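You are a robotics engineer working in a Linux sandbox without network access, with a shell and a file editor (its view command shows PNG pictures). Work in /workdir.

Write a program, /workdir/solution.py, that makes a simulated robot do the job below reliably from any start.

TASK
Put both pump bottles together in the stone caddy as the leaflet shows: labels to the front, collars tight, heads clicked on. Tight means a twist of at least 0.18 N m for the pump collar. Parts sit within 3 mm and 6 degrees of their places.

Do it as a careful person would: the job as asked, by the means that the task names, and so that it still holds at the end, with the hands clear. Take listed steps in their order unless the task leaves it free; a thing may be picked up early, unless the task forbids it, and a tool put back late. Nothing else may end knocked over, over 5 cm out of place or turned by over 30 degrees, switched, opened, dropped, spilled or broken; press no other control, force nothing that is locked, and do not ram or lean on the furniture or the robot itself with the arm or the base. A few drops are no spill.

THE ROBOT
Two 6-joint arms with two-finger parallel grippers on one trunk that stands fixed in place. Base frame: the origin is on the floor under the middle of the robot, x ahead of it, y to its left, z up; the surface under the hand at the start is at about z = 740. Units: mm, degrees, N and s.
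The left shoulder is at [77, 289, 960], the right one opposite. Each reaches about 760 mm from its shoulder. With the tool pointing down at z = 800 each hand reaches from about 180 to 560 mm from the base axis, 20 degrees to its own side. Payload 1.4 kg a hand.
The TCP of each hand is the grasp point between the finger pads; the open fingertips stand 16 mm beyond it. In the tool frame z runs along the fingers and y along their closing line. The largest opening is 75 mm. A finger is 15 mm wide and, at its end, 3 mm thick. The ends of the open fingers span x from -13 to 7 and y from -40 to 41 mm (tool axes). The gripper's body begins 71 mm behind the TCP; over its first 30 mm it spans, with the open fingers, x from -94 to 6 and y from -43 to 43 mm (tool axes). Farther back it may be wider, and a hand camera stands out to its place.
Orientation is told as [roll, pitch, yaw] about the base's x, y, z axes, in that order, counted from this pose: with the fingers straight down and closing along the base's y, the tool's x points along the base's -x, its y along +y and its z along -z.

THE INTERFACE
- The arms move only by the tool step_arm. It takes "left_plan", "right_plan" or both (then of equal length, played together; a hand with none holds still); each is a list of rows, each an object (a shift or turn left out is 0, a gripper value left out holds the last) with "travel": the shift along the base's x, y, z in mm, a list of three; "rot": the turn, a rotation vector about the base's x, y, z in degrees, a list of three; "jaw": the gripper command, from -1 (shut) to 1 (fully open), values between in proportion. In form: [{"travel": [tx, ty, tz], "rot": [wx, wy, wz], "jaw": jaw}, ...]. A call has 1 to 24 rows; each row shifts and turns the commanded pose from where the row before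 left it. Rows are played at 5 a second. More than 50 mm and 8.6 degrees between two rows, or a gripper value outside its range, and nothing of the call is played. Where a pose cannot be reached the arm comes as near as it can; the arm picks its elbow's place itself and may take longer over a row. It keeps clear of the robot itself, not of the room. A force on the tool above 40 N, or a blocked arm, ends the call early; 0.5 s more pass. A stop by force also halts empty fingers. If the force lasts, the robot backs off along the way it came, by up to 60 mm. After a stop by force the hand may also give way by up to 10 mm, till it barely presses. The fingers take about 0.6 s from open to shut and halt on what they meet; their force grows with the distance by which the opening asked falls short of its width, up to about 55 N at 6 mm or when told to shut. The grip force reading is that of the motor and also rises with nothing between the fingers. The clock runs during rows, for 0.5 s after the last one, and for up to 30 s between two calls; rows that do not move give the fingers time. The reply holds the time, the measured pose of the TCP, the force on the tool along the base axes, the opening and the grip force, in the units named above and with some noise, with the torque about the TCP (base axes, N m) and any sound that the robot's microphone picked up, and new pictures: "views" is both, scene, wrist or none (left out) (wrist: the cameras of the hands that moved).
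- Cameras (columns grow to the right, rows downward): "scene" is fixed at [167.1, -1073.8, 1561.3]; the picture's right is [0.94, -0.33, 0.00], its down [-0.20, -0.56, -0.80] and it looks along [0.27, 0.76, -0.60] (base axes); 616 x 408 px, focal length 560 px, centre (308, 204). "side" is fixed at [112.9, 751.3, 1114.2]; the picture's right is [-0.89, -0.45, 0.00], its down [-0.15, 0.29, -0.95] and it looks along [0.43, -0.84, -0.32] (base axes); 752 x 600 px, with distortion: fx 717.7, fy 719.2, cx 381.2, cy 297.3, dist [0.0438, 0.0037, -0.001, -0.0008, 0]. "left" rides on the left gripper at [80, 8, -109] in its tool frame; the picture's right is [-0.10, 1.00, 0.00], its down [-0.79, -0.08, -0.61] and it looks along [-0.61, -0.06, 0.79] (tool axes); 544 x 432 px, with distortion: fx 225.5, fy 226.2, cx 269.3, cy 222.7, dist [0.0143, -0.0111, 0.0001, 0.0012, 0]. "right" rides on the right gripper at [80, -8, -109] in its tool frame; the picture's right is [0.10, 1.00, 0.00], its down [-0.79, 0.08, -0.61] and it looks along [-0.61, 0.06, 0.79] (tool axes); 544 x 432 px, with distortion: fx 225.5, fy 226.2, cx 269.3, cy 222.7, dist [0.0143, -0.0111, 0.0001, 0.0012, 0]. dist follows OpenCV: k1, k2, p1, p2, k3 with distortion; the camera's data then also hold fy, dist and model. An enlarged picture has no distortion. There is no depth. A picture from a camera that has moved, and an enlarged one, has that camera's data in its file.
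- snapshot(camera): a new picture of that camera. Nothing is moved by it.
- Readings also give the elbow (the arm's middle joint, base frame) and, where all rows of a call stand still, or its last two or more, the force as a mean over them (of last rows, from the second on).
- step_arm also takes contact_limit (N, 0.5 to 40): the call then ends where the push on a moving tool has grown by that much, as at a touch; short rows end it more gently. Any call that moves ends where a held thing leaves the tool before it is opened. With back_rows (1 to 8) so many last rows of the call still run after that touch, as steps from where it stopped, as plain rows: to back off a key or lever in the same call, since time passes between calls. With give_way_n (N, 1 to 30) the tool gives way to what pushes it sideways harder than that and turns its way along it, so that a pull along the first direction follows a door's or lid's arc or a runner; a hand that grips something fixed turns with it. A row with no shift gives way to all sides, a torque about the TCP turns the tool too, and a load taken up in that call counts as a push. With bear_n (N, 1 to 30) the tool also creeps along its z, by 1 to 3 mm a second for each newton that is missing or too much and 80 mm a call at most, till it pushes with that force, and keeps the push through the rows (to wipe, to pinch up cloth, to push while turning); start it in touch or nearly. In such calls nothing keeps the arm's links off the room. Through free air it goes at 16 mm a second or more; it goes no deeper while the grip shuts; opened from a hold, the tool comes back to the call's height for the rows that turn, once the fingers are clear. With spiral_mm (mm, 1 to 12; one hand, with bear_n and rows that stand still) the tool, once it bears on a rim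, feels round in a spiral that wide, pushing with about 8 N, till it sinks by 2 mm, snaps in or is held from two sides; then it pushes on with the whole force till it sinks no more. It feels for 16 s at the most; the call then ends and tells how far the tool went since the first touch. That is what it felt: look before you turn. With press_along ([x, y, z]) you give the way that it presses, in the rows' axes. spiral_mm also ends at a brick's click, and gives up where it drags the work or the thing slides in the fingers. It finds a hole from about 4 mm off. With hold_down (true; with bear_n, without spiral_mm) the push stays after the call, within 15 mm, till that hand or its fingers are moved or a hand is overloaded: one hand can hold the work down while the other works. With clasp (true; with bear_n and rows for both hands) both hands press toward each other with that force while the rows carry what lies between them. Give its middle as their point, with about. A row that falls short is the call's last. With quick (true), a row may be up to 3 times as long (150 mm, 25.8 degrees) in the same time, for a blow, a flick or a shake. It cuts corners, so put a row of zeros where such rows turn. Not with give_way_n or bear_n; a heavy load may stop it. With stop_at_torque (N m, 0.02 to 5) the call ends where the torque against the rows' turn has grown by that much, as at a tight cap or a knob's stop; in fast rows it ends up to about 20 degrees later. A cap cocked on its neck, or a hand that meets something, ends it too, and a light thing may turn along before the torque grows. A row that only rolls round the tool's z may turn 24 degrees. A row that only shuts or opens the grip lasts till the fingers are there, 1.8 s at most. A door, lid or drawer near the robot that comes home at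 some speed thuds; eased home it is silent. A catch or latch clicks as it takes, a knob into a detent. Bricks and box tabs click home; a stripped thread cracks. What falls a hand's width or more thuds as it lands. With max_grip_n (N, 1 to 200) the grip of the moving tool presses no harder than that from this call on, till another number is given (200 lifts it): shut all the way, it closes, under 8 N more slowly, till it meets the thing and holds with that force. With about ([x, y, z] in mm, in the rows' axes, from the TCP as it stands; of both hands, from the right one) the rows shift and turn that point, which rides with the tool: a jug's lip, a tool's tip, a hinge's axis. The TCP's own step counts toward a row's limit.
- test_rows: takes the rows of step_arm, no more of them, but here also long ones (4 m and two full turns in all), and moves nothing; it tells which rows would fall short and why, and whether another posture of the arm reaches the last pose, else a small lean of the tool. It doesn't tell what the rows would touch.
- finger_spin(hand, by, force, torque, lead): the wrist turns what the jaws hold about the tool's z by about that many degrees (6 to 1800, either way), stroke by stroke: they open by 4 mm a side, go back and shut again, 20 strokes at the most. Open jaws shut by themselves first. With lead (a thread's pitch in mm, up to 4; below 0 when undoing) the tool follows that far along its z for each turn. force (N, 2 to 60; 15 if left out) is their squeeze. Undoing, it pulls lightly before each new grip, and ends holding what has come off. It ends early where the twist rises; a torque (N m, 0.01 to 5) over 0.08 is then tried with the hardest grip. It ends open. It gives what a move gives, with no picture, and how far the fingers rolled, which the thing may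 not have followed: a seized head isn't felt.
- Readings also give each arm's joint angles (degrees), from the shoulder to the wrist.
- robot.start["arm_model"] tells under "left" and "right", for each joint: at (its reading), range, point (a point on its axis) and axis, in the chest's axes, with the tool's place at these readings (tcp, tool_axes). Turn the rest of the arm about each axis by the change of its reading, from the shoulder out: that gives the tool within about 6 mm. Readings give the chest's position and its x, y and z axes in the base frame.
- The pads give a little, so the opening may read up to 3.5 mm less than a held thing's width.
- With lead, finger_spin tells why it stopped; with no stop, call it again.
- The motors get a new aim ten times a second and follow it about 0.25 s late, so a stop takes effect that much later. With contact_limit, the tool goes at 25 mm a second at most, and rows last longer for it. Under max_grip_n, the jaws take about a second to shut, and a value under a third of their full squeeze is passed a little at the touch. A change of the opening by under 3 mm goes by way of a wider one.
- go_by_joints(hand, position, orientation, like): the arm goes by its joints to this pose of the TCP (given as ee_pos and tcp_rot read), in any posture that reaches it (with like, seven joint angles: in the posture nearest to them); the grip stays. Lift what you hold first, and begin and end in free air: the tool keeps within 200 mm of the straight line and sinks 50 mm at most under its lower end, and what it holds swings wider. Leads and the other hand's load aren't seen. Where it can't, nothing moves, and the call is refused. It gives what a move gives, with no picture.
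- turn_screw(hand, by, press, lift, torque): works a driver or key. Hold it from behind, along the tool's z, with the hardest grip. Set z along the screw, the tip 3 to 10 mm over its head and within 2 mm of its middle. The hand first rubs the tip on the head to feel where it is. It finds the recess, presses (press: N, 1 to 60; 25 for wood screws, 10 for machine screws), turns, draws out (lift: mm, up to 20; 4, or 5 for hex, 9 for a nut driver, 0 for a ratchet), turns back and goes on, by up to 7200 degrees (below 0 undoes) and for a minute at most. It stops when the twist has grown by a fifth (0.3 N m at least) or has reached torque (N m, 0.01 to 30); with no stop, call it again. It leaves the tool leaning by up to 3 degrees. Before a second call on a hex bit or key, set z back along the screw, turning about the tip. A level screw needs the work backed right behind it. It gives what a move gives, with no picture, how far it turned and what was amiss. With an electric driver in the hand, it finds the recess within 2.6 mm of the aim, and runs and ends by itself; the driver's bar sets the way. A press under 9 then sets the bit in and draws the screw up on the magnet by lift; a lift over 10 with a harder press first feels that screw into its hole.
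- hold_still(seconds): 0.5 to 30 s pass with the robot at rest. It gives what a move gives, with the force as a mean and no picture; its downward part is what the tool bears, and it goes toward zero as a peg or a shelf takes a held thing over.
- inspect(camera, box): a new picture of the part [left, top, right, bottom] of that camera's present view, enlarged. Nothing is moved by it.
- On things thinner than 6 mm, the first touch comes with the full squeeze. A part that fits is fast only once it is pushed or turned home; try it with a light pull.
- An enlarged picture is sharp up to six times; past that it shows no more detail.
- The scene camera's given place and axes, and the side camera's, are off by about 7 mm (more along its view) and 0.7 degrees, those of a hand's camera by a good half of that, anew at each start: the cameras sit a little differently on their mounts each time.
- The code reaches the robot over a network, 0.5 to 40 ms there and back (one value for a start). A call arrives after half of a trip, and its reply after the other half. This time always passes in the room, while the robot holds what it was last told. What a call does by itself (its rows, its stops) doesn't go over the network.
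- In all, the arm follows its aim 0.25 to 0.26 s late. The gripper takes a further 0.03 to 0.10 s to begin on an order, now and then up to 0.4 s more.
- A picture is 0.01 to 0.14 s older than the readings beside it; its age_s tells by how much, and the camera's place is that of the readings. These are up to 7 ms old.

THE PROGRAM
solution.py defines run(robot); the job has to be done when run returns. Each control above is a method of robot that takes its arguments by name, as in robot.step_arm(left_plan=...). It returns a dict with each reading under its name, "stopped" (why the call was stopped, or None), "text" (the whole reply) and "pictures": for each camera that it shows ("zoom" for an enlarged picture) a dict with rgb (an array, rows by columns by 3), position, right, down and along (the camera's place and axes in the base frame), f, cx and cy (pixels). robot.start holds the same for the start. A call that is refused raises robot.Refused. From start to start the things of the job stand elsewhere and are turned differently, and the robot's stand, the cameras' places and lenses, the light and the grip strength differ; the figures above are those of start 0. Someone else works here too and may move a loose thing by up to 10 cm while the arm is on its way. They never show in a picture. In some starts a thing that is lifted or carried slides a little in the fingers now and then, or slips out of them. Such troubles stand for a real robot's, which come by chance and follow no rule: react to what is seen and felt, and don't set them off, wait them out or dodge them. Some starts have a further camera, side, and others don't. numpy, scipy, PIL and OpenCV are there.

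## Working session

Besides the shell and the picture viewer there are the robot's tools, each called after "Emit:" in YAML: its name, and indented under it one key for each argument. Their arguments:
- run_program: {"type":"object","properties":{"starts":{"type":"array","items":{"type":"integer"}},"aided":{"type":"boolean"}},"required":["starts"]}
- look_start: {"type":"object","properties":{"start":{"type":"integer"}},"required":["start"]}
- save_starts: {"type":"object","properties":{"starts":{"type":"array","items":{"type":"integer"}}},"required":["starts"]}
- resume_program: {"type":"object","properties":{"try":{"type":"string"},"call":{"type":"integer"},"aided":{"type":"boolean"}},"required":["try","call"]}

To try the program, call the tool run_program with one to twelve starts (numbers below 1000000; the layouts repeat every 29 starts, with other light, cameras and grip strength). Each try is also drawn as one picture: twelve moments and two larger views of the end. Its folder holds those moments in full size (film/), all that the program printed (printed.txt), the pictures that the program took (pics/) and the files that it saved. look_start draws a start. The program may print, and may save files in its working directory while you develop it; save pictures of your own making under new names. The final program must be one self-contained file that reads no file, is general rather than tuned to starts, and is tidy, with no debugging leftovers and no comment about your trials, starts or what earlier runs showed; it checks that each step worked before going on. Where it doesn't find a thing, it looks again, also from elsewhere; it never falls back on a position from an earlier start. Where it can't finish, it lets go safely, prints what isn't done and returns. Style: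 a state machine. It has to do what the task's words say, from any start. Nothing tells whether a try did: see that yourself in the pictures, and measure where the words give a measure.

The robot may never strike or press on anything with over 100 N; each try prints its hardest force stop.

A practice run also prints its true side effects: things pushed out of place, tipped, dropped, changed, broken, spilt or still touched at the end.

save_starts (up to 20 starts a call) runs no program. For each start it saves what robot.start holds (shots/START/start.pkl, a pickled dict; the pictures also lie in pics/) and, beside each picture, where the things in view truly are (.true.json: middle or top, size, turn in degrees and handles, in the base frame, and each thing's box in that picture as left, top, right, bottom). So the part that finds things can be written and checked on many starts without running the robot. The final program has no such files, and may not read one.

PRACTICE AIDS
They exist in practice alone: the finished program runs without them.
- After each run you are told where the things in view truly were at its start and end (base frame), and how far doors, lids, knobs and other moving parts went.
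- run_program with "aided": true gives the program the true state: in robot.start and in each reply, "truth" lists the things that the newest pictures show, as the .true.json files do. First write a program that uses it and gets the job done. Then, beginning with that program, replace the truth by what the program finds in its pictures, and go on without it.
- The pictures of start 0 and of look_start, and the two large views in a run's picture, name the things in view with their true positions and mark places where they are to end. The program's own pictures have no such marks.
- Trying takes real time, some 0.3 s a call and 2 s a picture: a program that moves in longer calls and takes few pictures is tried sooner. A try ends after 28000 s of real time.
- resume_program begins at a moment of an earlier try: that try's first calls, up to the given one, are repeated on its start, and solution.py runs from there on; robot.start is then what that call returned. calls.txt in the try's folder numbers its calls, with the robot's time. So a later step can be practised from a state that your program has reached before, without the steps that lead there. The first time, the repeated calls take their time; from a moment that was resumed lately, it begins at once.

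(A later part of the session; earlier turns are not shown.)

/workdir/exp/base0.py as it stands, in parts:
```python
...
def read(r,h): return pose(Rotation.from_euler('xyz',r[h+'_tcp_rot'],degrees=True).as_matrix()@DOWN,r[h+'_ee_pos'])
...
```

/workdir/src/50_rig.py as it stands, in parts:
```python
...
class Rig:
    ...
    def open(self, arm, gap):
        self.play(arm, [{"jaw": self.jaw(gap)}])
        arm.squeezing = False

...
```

```bash
cd /workdir; cat src/55_plan.py; python -c "import pyflakes" 2>&1; cat dev/wrap.py dev/state.py dev/trace.py
```

```text
# ---------------------------------------------------------------------------- planning

# A way to hold a thing: the height and the width at which it is gripped, the squeeze, how far the fingertips reach
# past that point, how much wider the fingers open, how far the closing line may turn away from its x axis, and the
# slant at which the fingers meet it, so that it swings round as they close.
Hold = namedtuple("Hold", "height width force depth room skew slant", defaults=[8, 14, 90, 0])
BOTTLE_HOLDS = [Hold(103.5, 34, 55), Hold(102, 34, 55, 5, 10)]

# The first hold is the usual one, the others are for tight places. The stand is taken by its two holes.
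HOLDS = {
    "amber": BOTTLE_HOLDS,
    "green": BOTTLE_HOLDS,
    "barrel": [Hold(96, 32.4, 50), Hold(96, 32.4, 50, 5, 10), Hold(76, 26.1, 50, 5, 10),
               Hold(46, 5.7, 50, 6, 12), Hold(25, 5.7, 50, 5, 12), Hold(9, 5.7, 50, 4, 12),
               Hold(9, 5.7, 50, 4, 24, 90, -30), Hold(9, 5.7, 50, 4, 24, 90, 30)],
    "spring": [Hold(22, 16.8, 10), Hold(22, 16.8, 10, 5, 10), Hold(23.5, 16.8, 10, 3.5, 10),
               Hold(22, 16.8, 10, 4, 26, 90, 35)],
    "piston": [Hold(35, 11.2, 25), Hold(42, 11.2, 25, 6, 10), Hold(42, 11.2, 25, 4, 24, 90, 30)],
    "collar": [Hold(13, 41.4, 30), Hold(13, 41.4, 30, 5, 10)],
    "head": [Hold(18, 34, 55, 8, 14, 30), Hold(18, 34, 55, 6, 10, 45)],
    "stand": [Hold(75, 50.5, 200, 8, 16.5, 0)],
}

# Heights of a part's foot above that of its bottle: when it is clear of what it goes into, when it meets the
# narrowest place on its way, when it is let go, and when it has come to rest. Then what it goes into, counted
# from the caddy up. A piston with no spring under it sinks to SUNK_HEIGHT.
Fitting = namedtuple("Fitting", "clear gate release seat host")
FITTINGS = {
    "amber": Fitting(24, 24, 0, 0, 0),
    "green": Fitting(24, 24, 0, 0, 0),
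    "barrel": Fitting(108, 48, 25, 14, 1),
    "spring": Fitting(120, 120, 109, 82, 2),
    "piston": Fitting(120, 120, 109, 108, 2),
    "collar": Fitting(156, 131, 101.5, 101.5, 4),
    "head": Fitting(156, 156, 152, 144.6, 4),
}
SUNK_HEIGHT = 82.0
FACING = BOTTLES + ("head",)
GRIP_TURNS, GRIP_LEANS = np.meshgrid(np.arange(0, 360, 6.0), np.r_[-156:157:6, 56, 58, 63], indexing="ij")
HOVER = 40.0
TRAVEL_ROOM = 28.0
JOINT_LEVERS = np.array([8.0, 8, 6, 4, 3, 2])
EASY, AWKWARD = 6.0, 9.0
HANDY_PLACES = ((380, -300), (380, 300), (330, 0), (460, -400), (460, 380), (440, -540))

# Grips are tool poses in the thing's frame. A final move takes the thing to its place in a bottle or the caddy.
Picks = namedtuple("Picks", "arm hold grips costs")
Move = namedtuple("Move", "cost arm thing hold grip goal final")


@functools.lru_cache
def grips(hold):
    """The closing line crosses the thing's axis at each turn, and the fingers lean about that line."""
    pad = shift(hold.depth - FINGER_FRONT - 0.5, 0, hold.depth - FINGER[0, 0])
    return shift(z=hold.height) @ spin(Z, GRIP_TURNS + 90) @ spin(X, hold.slant) @ TOOL_DOWN @ spin(Y, -GRIP_LEANS) @ pad


def poor_view(grip):
    """The cost of how badly the hand's camera sees the foot of a thing in this grip."""
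    lean = np.degrees(np.arctan2(-grip[..., Z, X], -grip[..., Z, Z]))
    return ((lean - 20) / 50) ** 2 + 4 * np.exp(-((lean + 33) / 18) ** 2)


def shortfall(value, comfortable, least):
    """A cost that rises from nothing at a comfortable value to one at the least that will do."""
    return np.where(value < least, np.inf, (np.maximum(comfortable - value, 0) / (comfortable - least)) ** 2)


def cheapest(moves):
    return min((move for move in moves if move and np.isfinite(move.cost)), key=lambda move: move.cost, default=None)


class Planner:
    """Chooses grips, places and ways.

    Table holds two corners of the part of it that may be used. Unrest adds chance to the costs, so that a grip
    that failed is not tried over and over.
    """

    def __init__(self, scene):
        self.scene, self.random = scene, np.random.default_rng(0)
        self.table, self.unrest = None, 0.0

    def strain(self, arm, tools, lift, gap, obstacles):
        """How near the arm comes to its limits and to obstacles at each tool pose and above it.

        An open fingertip may brush the table, which the soft arm gives way to.
        """
        joints = arm.joints_for(np.array([aloft(tools, height) for height in (0, lift / 2, lift)]))
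        tips = place_balls(tools, hand_balls(round(gap))[:TIP_BALLS])
        cost = 4 * shortfall(leeway(joints).min(0), 20, 2) + 3 * shortfall((tips[..., 2] - tips[..., 3]).min(-1) - TABLE, 4, -3.5)
        able = np.isfinite(cost)
        if able.any():
            balls = arm.balls(joints[:, able], gap)
            cost[able] += shortfall(self.scene.distances(balls[..., :TIP_BALLS, :], obstacles, 0).min((0, 2)), 5, 0.5)
            cost[able] += 4 * shortfall(self.scene.distances(balls[..., TIP_BALLS:, :], obstacles).min((0, 2)), 10, 1)
        return cost

    def grip_costs(self, arm, thing, hold, placed, obstacles, lift=HOVER):
        tools = placed @ grips(hold)
        allowed = (abs(wrap(2 * GRIP_TURNS)) <= 2 * hold.skew) & (tools[..., Z, Z] < 0.3)
        cost = np.where(allowed, 0, np.inf)
        if thing.kind == "stand":
            cost += 8 * shortfall(28 - abs(GRIP_LEANS - 21), 22, 0)
        else:
            obstacles = obstacles + [(placed, thing.blocks)]
        cost[allowed] += self.strain(arm, tools[allowed], lift, hold.width + hold.room, obstacles)
        return cost + 4 * tools[..., Z, Y] ** 2 + (wrap(2 * GRIP_TURNS) / 80) ** 2 * (hold.skew < 90)

    def picks(self, thing, placed, obstacles, holds):
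        """The grips that can take the thing from a pose; of a round thing, only the best at each lean."""
        found = []
        for arm, hold in itertools.product(self.scene.arms, holds):
            cost = self.grip_costs(arm, thing, hold, placed, obstacles) + 1.5 * math.sqrt(HOLDS[thing.kind].index(hold))
            cost += self.unrest * (1 + np.sin(GRIP_LEANS / 20 + self.random.uniform(0, 2 * math.pi))) / 2
            keep = np.isfinite(cost) & ((cost == cost.min(0)) | (thing.kind in FACING))
            if keep.any():
                found.append(Picks(arm, hold, grips(hold)[keep], cost[keep]))
        return found

    def all_picks(self, thing, ignore=None):
        return self.picks(thing, thing.pose, self.scene.obstacles([thing, ignore]), HOLDS[thing.kind])

    def is_awkward(self, thing):
        """Whether the thing would be hard to take once the bottles are in the way."""
        return all(picks.costs.min() > 4 for picks in self.picks(thing, thing.pose, self.scene.lasting(), HOLDS[thing.kind][:1]))

    def fitting(self, thing, picks, socket):
        """The best way to take the part to its place with one of these grips."""
        fitting = FITTINGS[thing.kind]
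        goals = socket @ spin(Z, np.arange(0, 360, 360 if thing.kind in FACING else 10))
        lowered = goals @ shift(z=fitting.release)
        cost = picks.costs + poor_view(picks.grips) + self.strain(
            picks.arm, lowered[:, None] @ picks.grips, fitting.clear - fitting.release + 18,
            picks.hold.width + picks.hold.room, self.scene.obstacles([thing]))
        goal, grip = np.unravel_index(cost.argmin(), cost.shape)
        return Move(cost[goal, grip], picks.arm, thing, picks.hold, picks.grips[grip], goals[goal], True)

    def putting(self, thing, picks, goal):
        """The best way to put the thing down at the goal with one of these grips."""
        cost = picks.costs + self.strain(picks.arm, goal @ picks.grips, HOVER, picks.hold.width + picks.hold.room,
                                         self.scene.obstacles([thing]))
        return Move(cost.min(), picks.arm, thing, picks.hold, picks.grips[cost.argmin()], goal, False)

    def free_places(self, thing, attitude, keep_off):
        """Poses on the table, in several parts of it and at several turns, with room around them."""
        (near, right), (_, left) = self.table
        spots = box(np.arange(near, 601, 20), np.arange(right, left, 20), [0])
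        obstacles = self.scene.obstacles([thing]) + self.scene.lasting() + keep_off
        for turn in range(0, 360, 30):
            placed = resting(thing.kind, spin(Z, turn) @ attitude, np.zeros(2))
            points = spots[:, None] + apply(placed, thing.balls[:, :3])
            room = np.min([block_distance(apply(inv(frame), points), block) - thing.balls[:, 3]
                           for frame, blocks in obstacles for block in blocks], axis=(0, 2))
            cramped = 200 * shortfall(room, 60, 12) + 100 * shortfall(points[..., 0].min(1) - near, 40, 0)
            if np.isfinite(cramped).any():
                for spot in {np.argmin(cramped + norm(spots[:, :2] - wish, axis=1)) for wish in HANDY_PLACES}:
                    yield shift(*spots[spot]) @ placed

    def detour(self, thing, all_picks, socket, keep_off=()):
        """The best way to put the thing down where it can be gripped anew, and taken on to the socket if given."""
        rests, (present, attitude) = RESTS[thing.kind], thing.settled()
        attitudes = [attitude] + [pose(swing(down, -UP)) for down in rests[:rests.index(present)]]
        moves = [cheapest(self.putting(thing, picks, goal) for picks in all_picks)
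                 for attitude in attitudes for goal in self.free_places(thing, attitude, list(keep_off))]
        best, obstacles = None, self.scene.obstacles([thing]) + self.scene.lasting()
        for move in sorted(filter(None, moves), key=lambda each: each.cost):
            if socket is None:
                return move
            if best and move.cost + 2.5 > best.cost:
                break
            onward = cheapest(self.fitting(thing, picks, socket)
                              for picks in self.picks(thing, move.goal, obstacles, HOLDS[thing.kind][:1]))
            best = cheapest([best, move._replace(cost=move.cost + (onward.cost + 1.5 if onward else 2 * AWKWARD))])
        return best

    def onward(self, thing, all_picks, socket, due):
        """The best move with one of these grips: straight to the socket if the part is due and that is easy."""
        direct = cheapest(self.fitting(thing, picks, socket) for picks in all_picks if due)
        return direct if direct and direct.cost < EASY else cheapest([direct, self.detour(thing, all_picks, socket)])

    def clearing(self, thing, blocker):
        """The best way to move another thing out of the way, with the cost of the grip that this allows."""
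        freed = self.all_picks(thing, blocker)
        if not freed:
            return None
        arm, hold, all_grips, costs = min(freed, key=lambda picks: picks.costs.min())
        balls = arm.balls(arm.joints_for(thing.pose @ all_grips[costs.argmin()]), hold.width + hold.room)
        keep_off = [(shift(*ball[:3]), [post(ball[3], -ball[3], ball[3])]) for ball in balls if ball[3] > 11]
        move = self.detour(blocker, self.all_picks(blocker), None, keep_off)
        return move and move._replace(cost=costs.min() + 0.2 * move.cost + (blocker.kind == "stand"))

    def plan(self, thing, socket, due):
        """The next move that gets a loose part on its way."""
        picks = self.all_picks(thing)
        least = min((each.costs.min() for each in picks), default=np.inf)
        if least > EASY:
            clearing = cheapest(self.clearing(thing, other) for other in self.scene.loose()
                                if other is not thing and norm(other.middle - thing.middle) < 280)
            if clearing and clearing.cost + 2 < least:
                return clearing._replace(cost=clearing.cost + AWKWARD)
        return self.onward(thing, picks, socket, due)

    def replan(self, move, socket):
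        """The best move for the held thing as it sits in the fingers; at the worst it is put down as it hangs."""
        _, arm, thing, hold, _, goal, final = move
        picks = Picks(arm, hold, inv(thing.local)[None], np.zeros(1))
        if thing.kind == "stand":
            return cheapest([goal is not None and self.putting(thing, picks, goal)]) or self.detour(thing, [picks], None)
        return self.onward(thing, [picks], socket, final) or cheapest(
            self.putting(thing, picks, place) for place in self.free_places(thing, TOOL_DOWN @ thing.local, []))

    def stroke(self, thing, placed):
        """The arm and the grips, in their order, for the longest easy clockwise turn of a thing about its axis."""
        best, obstacles = (0, None, None), self.scene.obstacles([thing])
        hold, count = HOLDS[thing.kind][0], len(GRIP_TURNS)
        for arm in self.scene.arms:
            cost = self.grip_costs(arm, thing, hold, placed, obstacles, 10)
            entries = np.isfinite(self.grip_costs(arm, thing, hold, placed, obstacles, 70))
            for first, lean in np.argwhere(cost < EASY):
                turns = (first - np.arange(count)) % count
                worst = np.maximum.accumulate(cost[turns, lean])
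                worth = np.arange(count) * np.maximum.accumulate(entries[turns, lean]) / (
                    1 + (worst / 4) ** 2 + ((GRIP_LEANS[0, lean] - 15) / 60) ** 2)
                if worth.max() > best[0]:
                    turns = turns[:worth.argmax() + 1]
                    best = (worth.max(), arm, grips(hold)[turns, lean], np.flatnonzero(entries[turns, lean]))
        if not best[0]:
            raise Setback(f"no hand can turn the {thing.kind}")
        return best[1:]

    def viewpoint(self, target, normal=UP):
        """An arm and a free posture from which its camera sees a point on a face with this normal."""
        options = []
        for arm in self.scene.arms:
            bearing = heading(target - SHOULDER[arm.name])
            joints = self.random.uniform((bearing - 50, -30, 30, 110, -60, -90), (bearing + 50, 70, 140, 220, 60, 90), (4000, 6))
            joints[:, 3] -= joints[:, 1] + joints[:, 2]
            cameras = arm.tool_at(joints) @ arm.camera.local
            seen, rays = apply(inv(cameras), [target])[:, 0], cameras[:, :3, 3] - target
            cost = (angle(rays, normal) / 50) ** 2 + ((norm(rays, axis=1) - 260) / 150) ** 2 + (angle(seen, (0, -0.4, 1)) / 20) ** 4
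            for index in np.argsort(cost + shortfall(leeway(joints), 20, 5))[:40]:
                hidden = any(thing.shape.hides(apply(inv(thing.pose), cameras[index, :3, 3]),
                                               apply(inv(thing.pose), [target + 0.1 * rays[index]]))[0]
                             for thing in self.scene.known())
                if not hidden and self.scene.distances(arm.balls(joints[index], FULL_GAP), self.scene.obstacles(), TABLE + 80).min() > 35:
                    options.append((cost[index], arm, joints[index]))
                    break
        if not options:
            raise Setback("there is no place to look from")
        return min(options, key=lambda option: option[0])[1:]

    def route(self, arm, goal, gap):
        """Postures that lead to the goal clear of everything, by a road map whose edges are tested when needed."""
        cargo, other = arm.held, self.scene.other(arm)
        obstacles = self.scene.obstacles([cargo])
        neighbour = other.balls(other.joints, other.gap)
        neighbour = neighbour[neighbour[:, 3] > 11]
        ends = np.array([arm.joints, goal])

        def tilts(joints):
            return angle((arm.tool_at(joints) @ cargo.local)[..., :3, Z], UP)

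        def room(joints):
            balls = arm.balls(joints, gap, cargo)
            big = balls[:, balls[0, :, 3] > 11][:, ::2, None]
            apart = (norm(big[..., :3] - neighbour[:, :3], axis=-1) - big[..., 3] - neighbour[:, 3]).min((1, 2))
            free = np.minimum(self.scene.distances(balls, obstacles).min(1), apart - 20)
            return np.where(tilts(joints) > tilts(ends).max() + 25, -99, free) if cargo and cargo.kind not in PUMP_PARTS else free

        def is_free(joints):
            away = norm((joints[:, None] - ends) * JOINT_LEVERS, axis=2)
            return room(joints) >= np.minimum(TRAVEL_ROOM, (end_room - 1 + 0.15 * away).min(1))

        end_room = room(ends)
        along = np.linspace(*ends, 5)
        tools = arm.tool_at(along)
        if cargo:
            upright = (tools @ cargo.local)[:, :3, Z]
            for tool, axis, wanted in zip(tools, upright, np.linspace(upright[0], upright[-1], 5)):
                tool[:3, :3] = swing(axis, wanted) @ tool[:3, :3]
        raised = arm.joints_for(np.array([shift(z=lift) @ tools for lift in (30, 70, 120, 180)])).reshape(-1, 6)
        scattered = self.random.normal(np.repeat(along, 16, 0) - (0, 15, 0, 0, 0, 0), (10, 15, 20, 20, 20, 20))
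        nodes = np.vstack([raised, scattered, arm.rest])
        nodes = nodes[leeway(nodes) > 1]
        nodes = np.vstack([ends, nodes[is_free(nodes)]])
        lengths = norm((nodes[:, None] - nodes) * JOINT_LEVERS, axis=2) + 60
        tested = set()
        for _ in range(400):
            following = dijkstra(lengths, indices=1, return_predecessors=True)[1]
            if following[0] < 0:
                break
            path = [0]
            while path[-1] != 1:
                path.append(following[path[-1]])
            for a, b in zip(path, path[1:]):
                if (a, b) not in tested and not is_free(np.linspace(nodes[a], nodes[b], int(lengths[a, b] / 18))).all():
                    lengths[a, b] = lengths[b, a] = np.inf
                    break
                tested.add((a, b))
            else:
                return nodes[path[1:]]
        raise Setback(f"the {arm.name} arm has no free way")


Traceback (most recent call last):
  File "<string>", line 1, in <module>
    import pyflakes
ModuleNotFoundError: No module named 'pyflakes'
import os as _os, time as _time, pickle as _pickle
np.set_printoptions(precision=1,suppress=True,linewidth=220)
class DEV:
    f=None;n=0;calls=0;truth={};t=0;pics=True;raw=False
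def log(*a):
    if DEV.f is None: DEV.f=open('log.txt','w');_os.makedirs('ov',exist_ok=True)
    print(f'[{DEV.calls} t{DEV.t:.0f} c{_time.process_time():.0f}]',*[round(float(x),2) if isinstance(x,(float,np.floating)) else x for x in a],file=DEV.f,flush=True)
KIND={'stone caddy':'caddy','hand wash bottle':'amber','dish soap bottle':'green','pump barrel':'barrel','pump spring':'spring','pump piston':'piston','pump collar':'collar','pump head':'head','pump stand':'stand'}
class Spy:
    def __init__(s,robot): s._r=robot;s.start=robot.start;s.Refused=robot.Refused;DEV.truth=robot.start.get('truth') or []
    def __getattr__(s,name):
        def call(**kw):
            r=getattr(s._r,name)(**kw);DEV.calls+=1;DEV.t=r.get('time',DEV.t);DEV.last=r
            if r.get('pictures'): DEV.truth=r.get('truth') or []
            if name=='step_arm':
                h='left' if 'left_plan' in kw else 'right';rows=kw[h+'_plan']
                extra=[l for l in r['text'].splitlines() if not l.startswith(('left_','right_','time','chest'))]
                log('   ',h,len(rows),'rows',np.sum([x.get('travel',[0,0,0]) for x in rows],0),{k:v for k,v in kw.items() if 'plan' not in k} or '','->',np.array(r[h+'_ee_pos']),'F',np.array(r[h+'_contact_force']),'T',r[h+'_ft_torque'],'gap',r[h+'_finger_gap'],r[h+'_grasp_force'],'STOP '+str(r['stopped']) if r['stopped'] else '',' | '.join(extra)[:400])
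            return r
        return call
def true_of(thing):
    c=[t for t in DEV.truth if KIND.get(t['name'])==thing.kind]
    return min(c,key=lambda t:norm(t['centre']-thing.middle)) if c else None
def centre_of(thing):
    p=apply(thing.pose,thing.shape.points);return thing.middle
def tell(thing):
    t=true_of(thing);T=thing.pose
    return f"{thing.kind} at {thing.middle} tilt {angle(T[:3,2],UP):.1f} yaw {heading(T[:3,0]):.1f}"+(f" TRUE d={thing.middle-t['centre']} tilt {t.get('tilt')} yaw {t['yaw']}" if t else '')
def overlay(picture,fit,label,coil=False):
    im=(fit.picture.smooth.clip(0,255).astype(np.uint8) if coil else picture.rgb)[...,::-1].copy()
    t=fit.trace;found=getattr(fit,'found',None)
    if found is None or len(found)!=len(t.pixels): found=np.zeros(len(t.pixels),bool)
    for x,o,f in zip(t.pixels,t.outer,found): cv2.circle(im,tuple(int(v) for v in np.round(x)),1,((0,255,0) if o else (255,255,0)) if f else ((0,0,255) if o else (255,0,255)),-1)
    cv2.putText(im,label,(3,18),0,.6,(0,255,255),2);return im
_fit=Eyes.fit
def _devfit(self,picture,frame,shape,hidden):
    fit=_fit(self,picture,frame,shape,hidden);DEV.n+=1;kind=getattr(frame,'kind','fingers')
    label=f'{DEV.n} {picture.camera.name} {kind} m{fit.match:.2f} s{fit.share:.2f} x{fit.surprise:.0f}'
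    if DEV.pics: log('  fit',label,'step',fit.step,f'scale {fit.scale:.1f}');cv2.imwrite(f'ov/{DEV.n:03d}.jpg',overlay(picture,fit,label),[1,88])
    ab=fit.absorb
    def absorb():
        ab()
        if kind!='fingers': log('      ',tell(frame))
    fit.absorb=absorb
    return fit
Eyes.fit=_devfit
def _names():
    g=globals();d={k:v for k,v in g.items() if isinstance(v,type) and v.__module__==Belief.__module__}
    d.update({'shape:'+k:v for k,v in SHAPES.items()});return d
def dump_state(obj,path):
    ids={id(v):k for k,v in _names().items()}
    class P(_pickle.Pickler):
        def persistent_id(s,o):
            if isinstance(o,Spy): return 'robot'
            if isinstance(o,dict) and 'pictures' in o: return 'reply'
            return ids.get(id(o))
    P(open(path,'wb')).dump(obj)
def load_state(path,robot=None):
    d=_names();d['robot']=robot;d['reply']=robot and robot.start
    class U(_pickle.Unpickler):
        def persistent_load(s,k): return d[k]
    return U(open(path,'rb')).load()
def resume(path,robot):
    job=load_state('/workdir/runs/'+path,Spy(robot))
    if 'left_ee_pos' in robot.start:
        for a in job.scene.arms: a.follow(a.reading(robot.start));a.aim=a.joints;a.gap=robot.start[a.name+'_finger_gap']
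    return job
def truths(*words):
    return ' '.join(f"{t['name'].split()[-1]} {[int(v) for v in t['centre']]} z{[int(v) for v in t.get('foot_top_z',[])]} y{t['yaw']:.0f} t{t.get('tilt')};" for t in DEV.last.get('truth',[]) if any(w in t['name'] for w in words) and (t['centre'][2]>780 or 'caddy' in t['name']))
def _traced(name):
    f=getattr(Job,name)
    def g(self,*a):
        if name!='take_stock': log('==',name)
        if name in('choose','insert','tighten','recover','press','grasp'): _os.makedirs('st',exist_ok=True);dump_state(self,f'st/{DEV.calls}_{name}.pkl')
        try: r=f(self,*a)
        except Exception as e: log('SETBACK',name,str(e)[:200]);raise
        if r and r.__name__ in('approach',) or name=='carry' and r.__name__=='carry':
            m=self.move
            if m.goal is not None: log('MOVE',m.thing.kind,self.side,m.arm.name,'hold',HOLDS[m.thing.kind].index(m.hold),'cost',m.cost,'final',m.final,'lean',angle(m.grip[:3,2],-UP)*np.sign(-m.grip[2,0]),'from',m.thing.middle.round(),'to',m.goal[:2,3].round(),'pick',m.arm.joints_for(m.thing.pose@m.grip).round())
        if name in('confirm','tighten'): t=self.stacks[self.side][-1];log('SEAT',t.kind,unscrew(t.local),'tilt',angle(t.local[:3,2],UP),t in self.fast)
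        if name in('survey','search','recover') and not self.views: log('KNOWN',dict(self.scene.missing()),*[f'{t.kind[:3]}{t.middle[:2].astype(int)}t{t.trust}'+('?' if len(t.fronts)>1 else '') for t in self.scene.known() if not t.parent])
        return r
    g.__name__=name;setattr(Job,name,g)
for _n in 'begin take_stock peer survey search choose approach grasp carry set_down insert press confirm tighten recover review finish'.split(): _traced(_n)
_guesses=Finder.guesses
def _g(self,picture,wide,tone,blob,*a):
    r=_guesses(self,picture,wide,tone,blob,*a);log('  blob',wide.camera.name,tone,wide.on_level(np.argwhere(blob).mean(0)[::-1],750)[:2].round(),blob.sum(),[(x.kind,int(x.value),int(angle(x.placed[:3,2],UP))) for x in r]);return r
Finder.guesses=_g
_sight=Eyes.sight
def _s(self,picture,thing):
    r=_sight(self,picture,thing)
    if r and thing.kind in BOTTLES and thing.parent in self.scene.pockets.values():
        v=Finder.letters(self,picture,thing)
        if v==v: log('  LETTERS',thing.kind,picture.camera.name,v)
    return r
Eyes.sight=_s
def run(robot):
    import traceback
    job=Job(Spy(robot))
    try: job.run()
    except Exception: log(traceback.format_exc());print(traceback.format_exc()[-300:])
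```

```bash
cd /workdir; cat > dev/lint.py <<'E'
import ast,sys,builtins,glob,re,symtable,collections
s=''.join(open(f).read() for f in sorted(glob.glob('/workdir/src/*.py')))
t=ast.parse(s)
top=symtable.symtable(s,'s','exec')
G={x.get_name() for x in top.get_symbols() if x.is_assigned() or x.is_imported() or x.is_namespace()}
used=set()
def walk(tb):
    for x in tb.get_symbols():
        if x.is_referenced() and (x.is_global() or tb is top):
            used.add(x.get_name())
            if x.get_name() not in G and not hasattr(builtins,x.get_name()): print('UNDEFINED',x.get_name(),tb.get_name())
    if tb.get_type()=='function':
        def refd(tb,n): return any(x.get_name()==n and x.is_referenced() for x in tb.get_symbols()) or any(refd(c,n) for c in tb.get_children())
        for x in tb.get_symbols():
            if x.is_local() and not refd(tb,x.get_name()) and x.get_name() not in('_','self','.0'): print('unused local',tb.get_name(),x.get_name())
    for c in tb.get_children(): walk(c)
walk(top)
print('unused globals',G-used)
stores=set();loads=collections.Counter()
for n in ast.walk(t):
    if isinstance(n,ast.Attribute): (stores.add(n.attr) if isinstance(n.ctx,ast.Store) else loads.update([n.attr]))
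    if isinstance(n,ast.ClassDef):
        for b in n.body:
            if isinstance(b,ast.FunctionDef): stores.add(b.name)
            if isinstance(b,ast.Assign):
                for x in ast.walk(b.targets[0]):
                    if isinstance(x,ast.Name): stores.add(x.id)
for m in re.finditer(r'namedtuple\("\w+", "([^"]+)"',s): stores|=set(m.group(1).split())
import numpy as np,cv2,math,itertools,functools,contextlib,scipy.ndimage
ext=set().union(*map(dir,(np,np.ndarray,np.linalg,np.random,np.random.Generator,cv2,math,itertools,functools,contextlib,list,dict,set,str,np.add,scipy.ndimage)))
print('attrs never stored',[a for a in loads if a not in stores and a not in ext])
print('attrs never loaded',[a for a in stores if a not in loads and not a.startswith('__')])
L=[len(l) for l in s.splitlines()];print('lines',len(L),'>120:',sum(l>120 for l in L),'>130:',sum(l>130 for l in L),'max',max(L))
E
python dev/lint.py; dev/B
```

```text
unused local hides eye
unused local hides points
unused local hides grow
unused local finger_pieces side
unused local finger_pieces gap
unused local starts off
unused local hand_balls gap
unused local hand_balls x
unused local __init__ belief
unused local lost kind
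unused local occlusion ignore
unused local obstacles ignore
unused local steps at
unused local close_up least
unused local detour all_picks
unused local detour keep_off
unused local place_leaflet steps
unused local place_leaflet attitude
unused local place_leaflet votes
unused local genexpr step
unused local line_up others
unused globals {'run'}
attrs never stored ['as_rotvec', 'equations', 'as_matrix', '_replace', 'from_matrix', 'neighbors', 'step_arm', 'simplices', 'from_euler', 'Refused', 'nsimplex', 'snapshot', 'inspect']
attrs never loaded []
lines 2368 >120: 28 >130: 3 max 138
2478 lines
```

```bash
cd /workdir; cat src/60_find.py src/40_belief.py
```

```text
# ---------------------------------------------------------------------------- searching

WORK_AREA = np.array([[245.0, -740.0], [900.0, 450.0]])
LEAFLET_PLACES = box(range(560, 900, 6), range(-420, 320, 6), [TABLE])
LEAFLET_ATTITUDES = spin(Z, np.arange(-112, -67, 2.0)) @ spin(X, -30)

# The tone of each kind, and the range of its lightness against the table.
LOOKS = {
    "caddy": ("grey", -1.5, -0.25), "stand": ("warm", -2, 0.2), "amber": ("warm", -2, 0.2), "green": ("green", -2.5, 0),
    "barrel": ("grey", -0.35, 1), "spring": ("grey", -0.9, -0.1), "piston": ("blue", -2, 0.2),
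    "collar": ("grey", -3, -0.7), "head": ("grey", -3, -0.7),
}
Guess = namedtuple("Guess", "value kind placed")


def patch(xs, ys, zs):
    """A grid of points, half a millimetre apart, on a face."""
    axes = [np.arange(low, high + 0.1, 0.5) for low, high in (xs, ys, zs)]
    return np.stack(np.meshgrid(*axes, indexing="ij"), -1).squeeze()


# Where a thing is lettered, the normal of that face, and the turns after which its outline is the same.
Lettering = namedtuple("Lettering", "points normal turns")
LETTERING = {"caddy": Lettering(patch((-80, 80), (-41, -33), (31, 31)), UP, (0, 180)),
             **dict.fromkeys(BOTTLES, Lettering(patch((-12, 12), (-25, -25), (46, 71)), (0, -1, 0), (0, 90, 180, 270)))}


class Finder:
    """Finds things by their colour against the table, and tells them apart by their outline."""

    def __init__(self, eyes):
        self.eyes, self.rig, self.scene, self.belief = eyes, eyes.rig, eyes.scene, eyes.belief
        self.leaflet = self.scene.enlist("leaflet")
        self.leaflet_votes = np.zeros((len(LEAFLET_ATTITUDES), len(LEAFLET_PLACES)))

    def scan(self, wide):
        """Checks the known things in a wide picture, and looks closely at whatever else is on the table."""
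        camera = wide.camera
        ground = wide.on_level(np.indices(wide.smooth.shape[:2]).T.swapaxes(0, 1)[..., ::-1], TABLE + 10)
        scales = wide.f / apply(inv(camera.pose), ground)[..., 2].clip(40)
        area = ((ground[..., :2] > WORK_AREA[0]) & (ground[..., :2] < WORK_AREA[1])).all(-1)
        table = area & ~self.cover(wide, self.scene.known())
        if table.sum() < 2000:
            return
        tones, light = wide.tones(table)
        coloured = np.any(list(tones.values()), axis=0)
        tones["grey"] |= ~coloured & (morph(light, cv2.MORPH_BLACKHAT, 20 * np.median(scales[table])) > 0.2)
        for tone in ("warm", "green", "blue"):
            rim = morph(tones[tone], cv2.MORPH_DILATE, 7) & tones["grey"]
            tones[tone], tones["grey"] = tones[tone] | rim, tones["grey"] & ~rim
        bare = area & ~morph(coloured | tones["grey"], cv2.MORPH_DILATE, 3) & (light > -0.5)
        unchecked = [thing for thing in self.scene.known(*LOOKS) if thing.parent is None]
        for _ in range(30):
            for thing in [thing for thing in unchecked if self.eyes.doubt(camera, thing) < 5]:
                unchecked.remove(thing)
                self.check(wide, tones, thing)
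            cover = self.cover(wide, [thing for thing in self.scene.known() if thing not in unchecked])
            blobs = [(size, tone, blob) for tone, mask in tones.items()
                     for size, blob in self.blobs(mask & area, bare, cover, scales)]
            if not blobs:
                break
            _, tone, blob = max(blobs, key=lambda each: each[0])
            picture = self.rig.picture(camera, ground[blob], 18)
            guesses = self.guesses(picture, wide, tone, blob, bare & table, cover) if picture else []
            if not any(self.adopt(picture, guess, unchecked) for guess in guesses[:2]):
                area &= ~blob
        self.scene.anchor()

    def cover(self, picture, things):
        """The part of the picture that the arms and these things fill."""
        mask = np.zeros(picture.smooth.shape[:2], np.uint8)
        for thing in things:
            mask |= picture.silhouette(thing.shape, thing.pose, 4 + 3 * thing.shape.rough)
        for arm in self.scene.arms:
            own = picture.camera is arm.camera
            for shape, placed in arm.outlines():
                mask |= picture.silhouette(shape, placed, 3 if own else 15)
            for *centre, radius in [] if own else place_balls(inv(picture.camera.pose), arm.balls(arm.joints, arm.gap)):
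                if centre[2] > 60:
                    cv2.circle(mask, picture.pixels(np.array(centre)).astype(int).tolist(),
                               int((radius + 10) * picture.f / centre[2]), 1, -1)
        return mask > 0

    @staticmethod
    def blobs(mask, table, cover, scales):
        """The patches of the mask that have the bulk of a thing and table around them, with their area."""
        _, labels = cv2.connectedComponents(morph(mask & ~cover, cv2.MORPH_CLOSE, 3).astype(np.uint8))
        sizes = np.bincount(labels.ravel(), (scales ** -2.0).ravel())
        thick = cv2.distanceTransform((labels > 0).astype(np.uint8), cv2.DIST_L2, 3) > np.maximum(4.5 * scales, 1.5)
        for label in np.unique(labels[thick]):
            blob = labels == label
            around = morph(blob, cv2.MORPH_DILATE, 9) & ~morph(blob, cv2.MORPH_DILATE, 5)
            if sizes[label] < 45000 and (around & table & ~cover).sum() > 0.15 * around.sum() + 0.35 * (around & ~cover).sum():
                yield sizes[label], blob

    def guesses(self, picture, wide, tone, blob, bare, cover):
        """What the patch may be and how it would lie, the best guess first."""
        middle = np.argwhere(blob).mean(0)[::-1]
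        scale = picture.scale_at(wide.on_level(middle, TABLE + 20))
        factor = min(1.0, 1 / scale)
        small = picture.reduced(factor)
        near, bare, cover = (small.adopt(wide, mask) for mask in (blob, bare, cover))
        if not bare.any():
            return []
        tones, light = small.tones(bare)
        unsure = cover | np.any([mask for name, mask in tones.items() if name != tone], axis=0)
        found = []
        for kind, (own_tone, darkest, lightest) in LOOKS.items():
            shape = SHAPES[kind]
            if own_tone != tone:
                continue
            mask = picture.coils(scale).reduced(factor).smooth > 0.5 if kind == "spring" else tones[tone]
            mask = morph(mask, cv2.MORPH_CLOSE, 4)
            evidence = np.where(unsure | (mask & ~morph(near, cv2.MORPH_DILATE, 16)), -0.15, 2.0 * mask - 1)
            options = []
            for down in RESTS[kind] if self.scene.lost(kind) else RESTS[kind][:1]:
                for turn in range(0, 360, 10):
                    attitude = spin(Z, turn) @ pose(swing(down, -UP))
                    value, placed = self.match(small, evidence, kind, attitude, wide, middle)
                    options.append(Guess(value * (1 if down is RESTS[kind][0] else 0.97), kind, placed))
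            best = max(options, key=lambda guess: guess.value)
            inside = small.silhouette(shape, best.placed)
            shown = inside & ~unsure
            if best.value > 0.4 * inside.sum() > 0 and mask[shown].mean() > 0.65 and darkest < np.median(light[shown]) < lightest:
                found.append(best)
        return sorted(found, key=lambda guess: -guess.value)

    @staticmethod
    def match(picture, evidence, kind, attitude, wide, pixel):
        """Slides a thing over the table, from the ray through a pixel of the wide picture, to the most evidence."""
        shape = SHAPES[kind]
        height = apply(resting(kind, attitude, np.zeros(2)), shape.middle)[2]
        middle = wide.on_level(pixel, height)
        inside = picture.silhouette(shape, resting(kind, attitude, middle))
        outside = morph(inside, cv2.MORPH_DILATE, 7)
        left, top, width, high = cv2.boundingRect(outside.astype(np.uint8))
        if not width:
            return 0.0, resting(kind, attitude, middle)
        template = (1.5 * inside - 0.5 * outside)[top:top + high, left:left + width]
        values = cv2.matchTemplate(evidence.astype(np.float32), template.astype(np.float32), cv2.TM_CCORR)
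        _, value, _, corner = cv2.minMaxLoc(values)
        return value, resting(kind, attitude, picture.on_level(picture.project(middle) + corner - (left, top), height))

    def adopt(self, picture, guess, unchecked):
        """Takes a guess for true if its edges bear it out: as a known thing seen anew, a lost one, or a new one."""
        camera, shape = picture.camera, SHAPES[guess.kind]
        middle = apply(guess.placed, shape.middle)
        carry = carried(inv(shift(*middle)) @ guess.placed)
        slack = math.sqrt(np.trace(self.belief.spread(None, camera)[3:, 3:]))
        spread = carry @ variances((2, 2, 2, slack, slack, 5)) @ carry.T
        along = carry[:, :3] @ (middle - camera.pose[:3, 3]) * (0.01 + 0.015 * slack)
        placed = inv(camera.pose) @ guess.placed
        fit = Fit(picture, shape, placed, spread + np.outer(along, along),
                  self.scene.occlusion(camera, guess.kind, middle, unchecked)).best()
        if fit.match < 0.65 or fit.share < 0.45:
            return False
        twins = [thing for thing in unchecked if thing.kind == guess.kind
                 and norm(thing.middle - middle) < 10 + 4 * self.eyes.doubt(camera, thing)]
        thing = min(twins or self.scene.lost(guess.kind) or [self.scene.enlist(guess.kind)],
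                    key=lambda each: norm(each.middle - middle))
        placed = placed @ screw(fit.step)
        if twins:
            unchecked.remove(thing)
            turn = heading((inv(camera.pose @ placed) @ thing.pose)[:3, X])
            placed = placed @ spin(Z, turn)
        else:
            thing.put(None, resting(guess.kind, spin(Z, rotvec(camera.pose @ placed @ inv(guess.placed))[2]) @ guess.placed,
                                    middle), (40, 40, 0.3, 0.3, 0.3, 8))
            thing.trust, thing.fronts = 0, list(LETTERING[guess.kind].turns) if guess.kind in LETTERING else [0]
        self.belief.expect(camera, thing, placed, (1.5, 1.5, 0.03 * norm(placed[:3, 3]), 90, 90, 90),
                           pose(swing(UP, inv(placed)[:3, 3] - shape.middle), shape.middle))
        thing.trust = min(thing.trust + 1, FULL_TRUST)
        if self.eyes.sight(picture, thing):
            self.read_front(picture, thing)
        return True

    def check(self, wide, tones, thing):
        """Looks closely at a thing unless it is well known and its colour still shows where it should."""
        shown = wide.silhouette(thing.shape, thing.pose) & ~self.cover(wide, set(self.scene.known()) - {thing})
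        if shown.sum() < 25:
            return
        if thing.trust >= FULL_TRUST and len(thing.fronts) == 1 and tones[LOOKS[thing.kind][0]][shown].mean() > 0.5:
            return
        picture = self.eyes.close_up(wide.camera, [thing], 0.4)
        seen = picture and self.eyes.sight(picture, thing)
        if seen:
            thing.trust = min(thing.trust + 1, FULL_TRUST)
            self.read_front(picture, thing)
        elif seen is False:
            thing.trust -= 1 if tones[LOOKS[thing.kind][0]][shown].mean() > 0.15 else FULL_TRUST

    def read_front(self, picture, thing):
        """Narrows down which side of the thing is lettered, and turns its frame to match."""
        for turn in list(thing.fronts):
            if len(thing.fronts) == 1:
                break
            share = self.letters(picture, thing, turn)
            if share > 0.16:
                thing.fronts = [turn]
            elif share < 0.04 and thing.kind in BOTTLES:
                thing.fronts.remove(turn)
        if len(thing.fronts) == 1:
            thing.turn_frame(thing.fronts.pop())
            thing.fronts = [0]

    def letters(self, picture, thing, turn=0):
        """The share of light strokes where the letters would be after this turn; not a number if that is hidden."""
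        lettering = LETTERING[thing.kind]
        placed = inv(picture.camera.pose) @ thing.pose @ spin(Z, turn)
        local = apply(placed, lettering.points)
        pixels, few = picture.pixels(local), local[::8, ::8].reshape(-1, 3)
        hidden = self.scene.occlusion(picture.camera, thing.kind, thing.middle, [thing])
        if angle(-few.mean(0), placed[:3, :3] @ lettering.normal) > 75 or picture.scale_at(thing.middle) < 1.2 \
                or not picture.holds(pixels).all() or hidden(few).mean() > 0.1:
            return math.nan
        return (morph(np.log(picture.sample(pixels).mean(2) + BLACK_LEVEL), cv2.MORPH_TOPHAT, 11) > 0.12).mean()

    def place_leaflet(self, wide):
        """Votes for the places where the leaflet's outline would have edges on it and print within."""
        steps = np.linspace(0.03, 0.97, 16)
        sides = [(np.c_[420 * steps - 210, 0 * steps, 0 * steps + z], (0, 0, way)) for z, way in ((9, -1), (307, 1))]
        sides += [(np.c_[0 * steps + 210 * way, 0 * steps, 307 * steps], (way, 0, 0)) for way in (-1, 1)]
        inner, outer = (np.vstack([points + step * np.array(way) for points, way in sides]) for step in (-7, 7))
        face = box(range(-180, 181, 45), [0], range(40, 281, 40))
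        light = np.log(wide.smooth[..., 2] + BLACK_LEVEL)
        printed = cv2.blur((morph(light, cv2.MORPH_BLACKHAT, 7) > 0.15).astype(np.float32), (15, 15))
        shown = 1 - self.cover(wide, self.scene.known(*LOOKS)).astype(np.float32)
        layers = wide.showing(cv2.merge([morph(light, cv2.MORPH_CLOSE, 3), np.minimum(10 * printed, 1), shown]))
        for attitude, votes in zip(LEAFLET_ATTITUDES, self.leaflet_votes):
            pixels = [wide.project(LEAFLET_PLACES[:, None] + apply(attitude, points)) for points in (inner, outer, face)]
            within, without, sheet = (layers.sample(each) * wide.holds(each)[..., None] for each in pixels)
            step = (within - without)[..., 0]
            edges = np.clip(np.maximum(step, -0.3 * step) / 0.15, 0, 1) * within[..., 2] * without[..., 2]
            votes += (edges.mean(1) * (sheet[..., 1] * sheet[..., 2]).mean(1)) ** 2
        turn, place = np.unravel_index(self.leaflet_votes.argmax(), self.leaflet_votes.shape)
        self.leaflet.local, self.leaflet.trust = shift(*LEAFLET_PLACES[place]) @ LEAFLET_ATTITUDES[turn], FULL_TRUST


# ---------------------------------------------------------------------------- belief

WOBBLE = np.array([0.8, 0.8, 0.8, 0.25, 0.25, 0.25])
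WOBBLE_RANGE = 50.0


def variances(spread):
    return np.diag(np.square(np.asarray(spread, float)))


class Belief:
    """An error-state Kalman filter over a tree of frames."""

    def __init__(self):
        self.frames, self.covariance = [], np.zeros((0, 0))

    def enrol(self, frame, spread):
        first = len(self.covariance)
        self.frames.append(frame)
        self.covariance = np.pad(self.covariance, (0, 6))
        self.covariance[first:, first:] = variances(spread)
        return slice(first, first + 6)

    def between(self, origin, frame):
        """The pose of a frame seen from another (None is the room), and its slopes by the state."""
        if origin is None:
            return frame.pose, frame.slopes()
        placed = inv(origin.pose) @ frame.pose
        return placed, frame.slopes() - carried(placed) @ origin.slopes()

    def spread(self, origin, frame):
        slopes = self.between(origin, frame)[1]
        return slopes @ self.covariance @ slopes.T

    def absorb(self, origin, frame, step, information, floor):
        """Takes in a best estimate of the pose between two frames, made with a prior widened by the floor."""
        placed, slopes = self.between(origin, frame)
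        shared = self.covariance @ slopes.T
        spread = slopes @ shared
        loose = inv(spread + floor)
        aim = placed @ screw(spread @ loose @ step)
        for _ in range(3):
            change = shared @ loose @ step
            for other in self.frames:
                other.nudge(change[other.block])
            step = unscrew(inv(frame.pose) @ origin.pose @ aim)
        self.covariance -= shared @ information @ inv(np.eye(6) + (spread + floor) @ information) @ shared.T
        self.covariance = (self.covariance + self.covariance.T) / 2

    def expect(self, origin, frame, placed, spread, pivot=np.eye(4)):
        """Takes in that a frame must have about this pose in another, with a spread at the pivot in it."""
        floor = 1e-4 * np.eye(6)
        information = carried(pivot).T @ inv(variances(spread)) @ carried(pivot)
        miss = unscrew(inv(frame.pose) @ origin.pose @ placed)
        step = np.linalg.solve(information + inv(self.spread(origin, frame) + floor), information @ miss)
        self.absorb(origin, frame, step, information, floor)


class Frame:
    """A pose in a parent frame (None is the room) that is known within some spread."""

    def __init__(self, belief, parent, local, spread):
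        self.belief, self.parent, self.local = belief, parent, local
        self.block = belief.enrol(self, spread)

    @property
    def pose(self):
        return self.parent.pose @ self.local if self.parent else self.local

    def own_slopes(self):
        return np.eye(6)

    def slopes(self):
        """The step of this frame, in its own axes, per unit of each state."""
        slopes = np.zeros((6, len(self.belief.covariance)))
        slopes[:, self.block] = self.own_slopes()
        return slopes + carried(self.local) @ self.parent.slopes() if self.parent else slopes

    def nudge(self, step):
        self.local = self.local @ screw(step)

    def loosen(self, spread, axes=None):
        """Adds doubt, in the frame's own axes or along and about those of the given pose."""
        carry = np.eye(6) if axes is None else carried(inv(axes) @ self.pose)
        self.belief.covariance[self.block, self.block] += carry @ variances(spread) @ carry.T

    def fade(self, keep):
        self.belief.covariance[self.block] *= keep
        self.belief.covariance[:, self.block] *= keep

    def attach(self, parent):
        """From now on the frame rides on this parent, from where it is."""
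        self.local, slopes = self.belief.between(parent, self)
        self.parent = parent
        covariance = self.belief.covariance
        covariance[self.block] = slopes @ covariance
        covariance[:, self.block] = covariance @ slopes.T

    def rides_on(self, other):
        return self is other or bool(self.parent and self.parent.rides_on(other))


class Linkage(Frame):
    """The chain of joints from shoulder to tool; its states are the errors of the joint readings."""

    def __init__(self, belief, parent, joints):
        self.joints, self.offsets = joints, np.zeros(6)
        super().__init__(belief, parent, forward(joints), (0.8, 0.8, 1.2, 2.2, 2.2, 2.2))

    def own_slopes(self):
        steps = inv(self.local) @ forward(self.joints + self.offsets + 0.1 * np.eye(6))
        return 10 * np.c_[steps[:, :3, 3], rotvec(steps)].T

    def nudge(self, step):
        self.offsets = self.offsets + step
        self.bend(self.joints)

    def bend(self, joints):
        self.joints, self.local = joints, forward(joints + self.offsets)


class Camera(Frame):
    def __init__(self, belief, parent, local, spread, name, data):
        super().__init__(belief, parent, local, spread)
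        self.name, self.f, self.centre = name, data["f"], np.array([data["cx"], data["cy"]])
        self.size = np.array(np.shape(data["rgb"])[1::-1])


class Arm:
    """An arm as its motors read it, and where its tool and its camera are believed to be."""

    def __init__(self, belief, name, start):
        self.name, self.gap, self.held, self.squeezing = name, start[name + "_finger_gap"], None, False
        self.shoulder = shift(*SHOULDER[name])
        self.rest = np.array([10.0 * SIDE[name], -20, 115, 75, 0, 0])
        read, picture = self.reading(start), start["pictures"][name]
        self.mount = inv(read) @ camera_pose(picture)
        self.base = Frame(belief, None, self.shoulder, (6, 6, 6, 0.8, 0.8, 0.8))
        self.linkage = Linkage(belief, self.base, inverse(inv(self.shoulder) @ read))
        self.wobble = Frame(belief, self.linkage, np.eye(4), WOBBLE)
        self.tool = Frame(belief, self.wobble, np.eye(4), (2, 2, 2, 0.6, 0.6, 0.6))
        self.camera = Camera(belief, self.tool, self.mount, (3.5, 3.5, 4.5, 0.35, 0.35, 0.35), name, picture)
        self.aim = self.joints

    @property
    def joints(self):
        return self.linkage.joints

    def reading(self, reply):
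        turn = Rotation.from_euler("xyz", reply[self.name + "_tcp_rot"], degrees=True).as_matrix()
        return pose(turn, reply[self.name + "_ee_pos"]) @ TOOL_DOWN

    def follow(self, read):
        """Takes a new reading of the tool; what was learnt about the old posture alone fades."""
        joints = inverse(inv(self.shoulder) @ read)
        keep = math.exp(-norm(joints - self.joints) / WOBBLE_RANGE)
        self.linkage.bend(joints)
        self.wobble.local = screw(keep * unscrew(self.wobble.local))
        self.wobble.fade(keep)
        self.wobble.loosen(WOBBLE * math.sqrt(1 - keep * keep))

    def tool_at(self, joints):
        return self.base.pose @ forward(joints + self.linkage.offsets) @ (self.wobble.local @ self.tool.local)

    def joints_for(self, tools):
        return inverse(inv(self.base.pose) @ tools @ inv(self.wobble.local @ self.tool.local)) - self.linkage.offsets

    def outlines(self):
        """The shapes of the hand with their poses."""
        tool = self.tool.pose
        return [(GRIPPER_SHAPE, tool)] + [(shape, tool @ shift(y=side * self.gap / 2)) for side, shape in FINGER_SHAPES.items()]

    def link_balls(self, joints):
        chain = links(joints + self.linkage.offsets)
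        return np.concatenate([place_balls(self.base.pose @ link, balls) for link, balls in zip(chain, LINK_BALLS)], -2)

    def balls(self, joints, gap, cargo=None):
        balls = hand_balls(round(gap))
        if cargo:
            balls = np.vstack([balls, place_balls(cargo.local, cargo.balls)])
        return np.concatenate([place_balls(self.tool_at(joints), balls), self.link_balls(joints)], -2)


class Thing(Frame):
    """A thing of the job. Its origin is at its foot, z is its axis and -y its front.

    trust counts the looks that found it against those that did not. fronts are the turns about its axis
    at which its lettered side may yet be.
    """

    def __init__(self, belief, kind):
        super().__init__(belief, None, np.eye(4), np.zeros(6))
        self.kind, self.shape, self.blocks = kind, SHAPES[kind], BLOCKS[kind]
        self.trust, self.fronts = 0, [0]
        balls = []
        for block in self.blocks:
            half = min(block.half_x, block.half_y)
            radius = block.corner + math.hypot(half - block.corner, block.half_y - block.corner)
            levels = np.linspace(block.foot, block.top, 3 + int((block.top - block.foot) / max(radius, 10)))
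            balls += [(x, block.y, z, radius) for z in levels[1:-1] for x in {half - block.half_x, block.half_x - half}]
        self.balls = np.array(balls)

    @property
    def middle(self):
        return apply(self.pose, self.shape.middle)

    def put(self, parent, local, spread):
        """Forgets where the thing was. The spread is along and about the room's axes, at its middle."""
        self.parent, self.local = parent, local
        self.fade(0)
        self.unsettle(spread)

    def settled(self):
        """The way of resting that is nearest to the present attitude, and the attitude that goes with it."""
        rolls = spin(Z, np.arange(0, 360, ROLL_STEPS.get(self.kind, 1)))
        downs = apply(pose(self.pose) @ rolls, unit(RESTS[self.kind]))
        roll, way = np.unravel_index(downs[..., 2].argmin(), downs.shape[:2])
        return RESTS[self.kind][way], pose(swing(downs[roll, way], -UP) @ self.pose[:3, :3])

    def turn_frame(self, degrees):
        """Turns the frame about the axis without moving the thing."""
        carry, covariance = carried(spin(Z, degrees)), self.belief.covariance
        self.local = self.local @ spin(Z, degrees)
        covariance[self.block] = carry @ covariance[self.block]
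        covariance[:, self.block] = covariance[:, self.block] @ carry.T

    def unsettle(self, spread):
        self.loosen(spread, shift(*self.middle))
```

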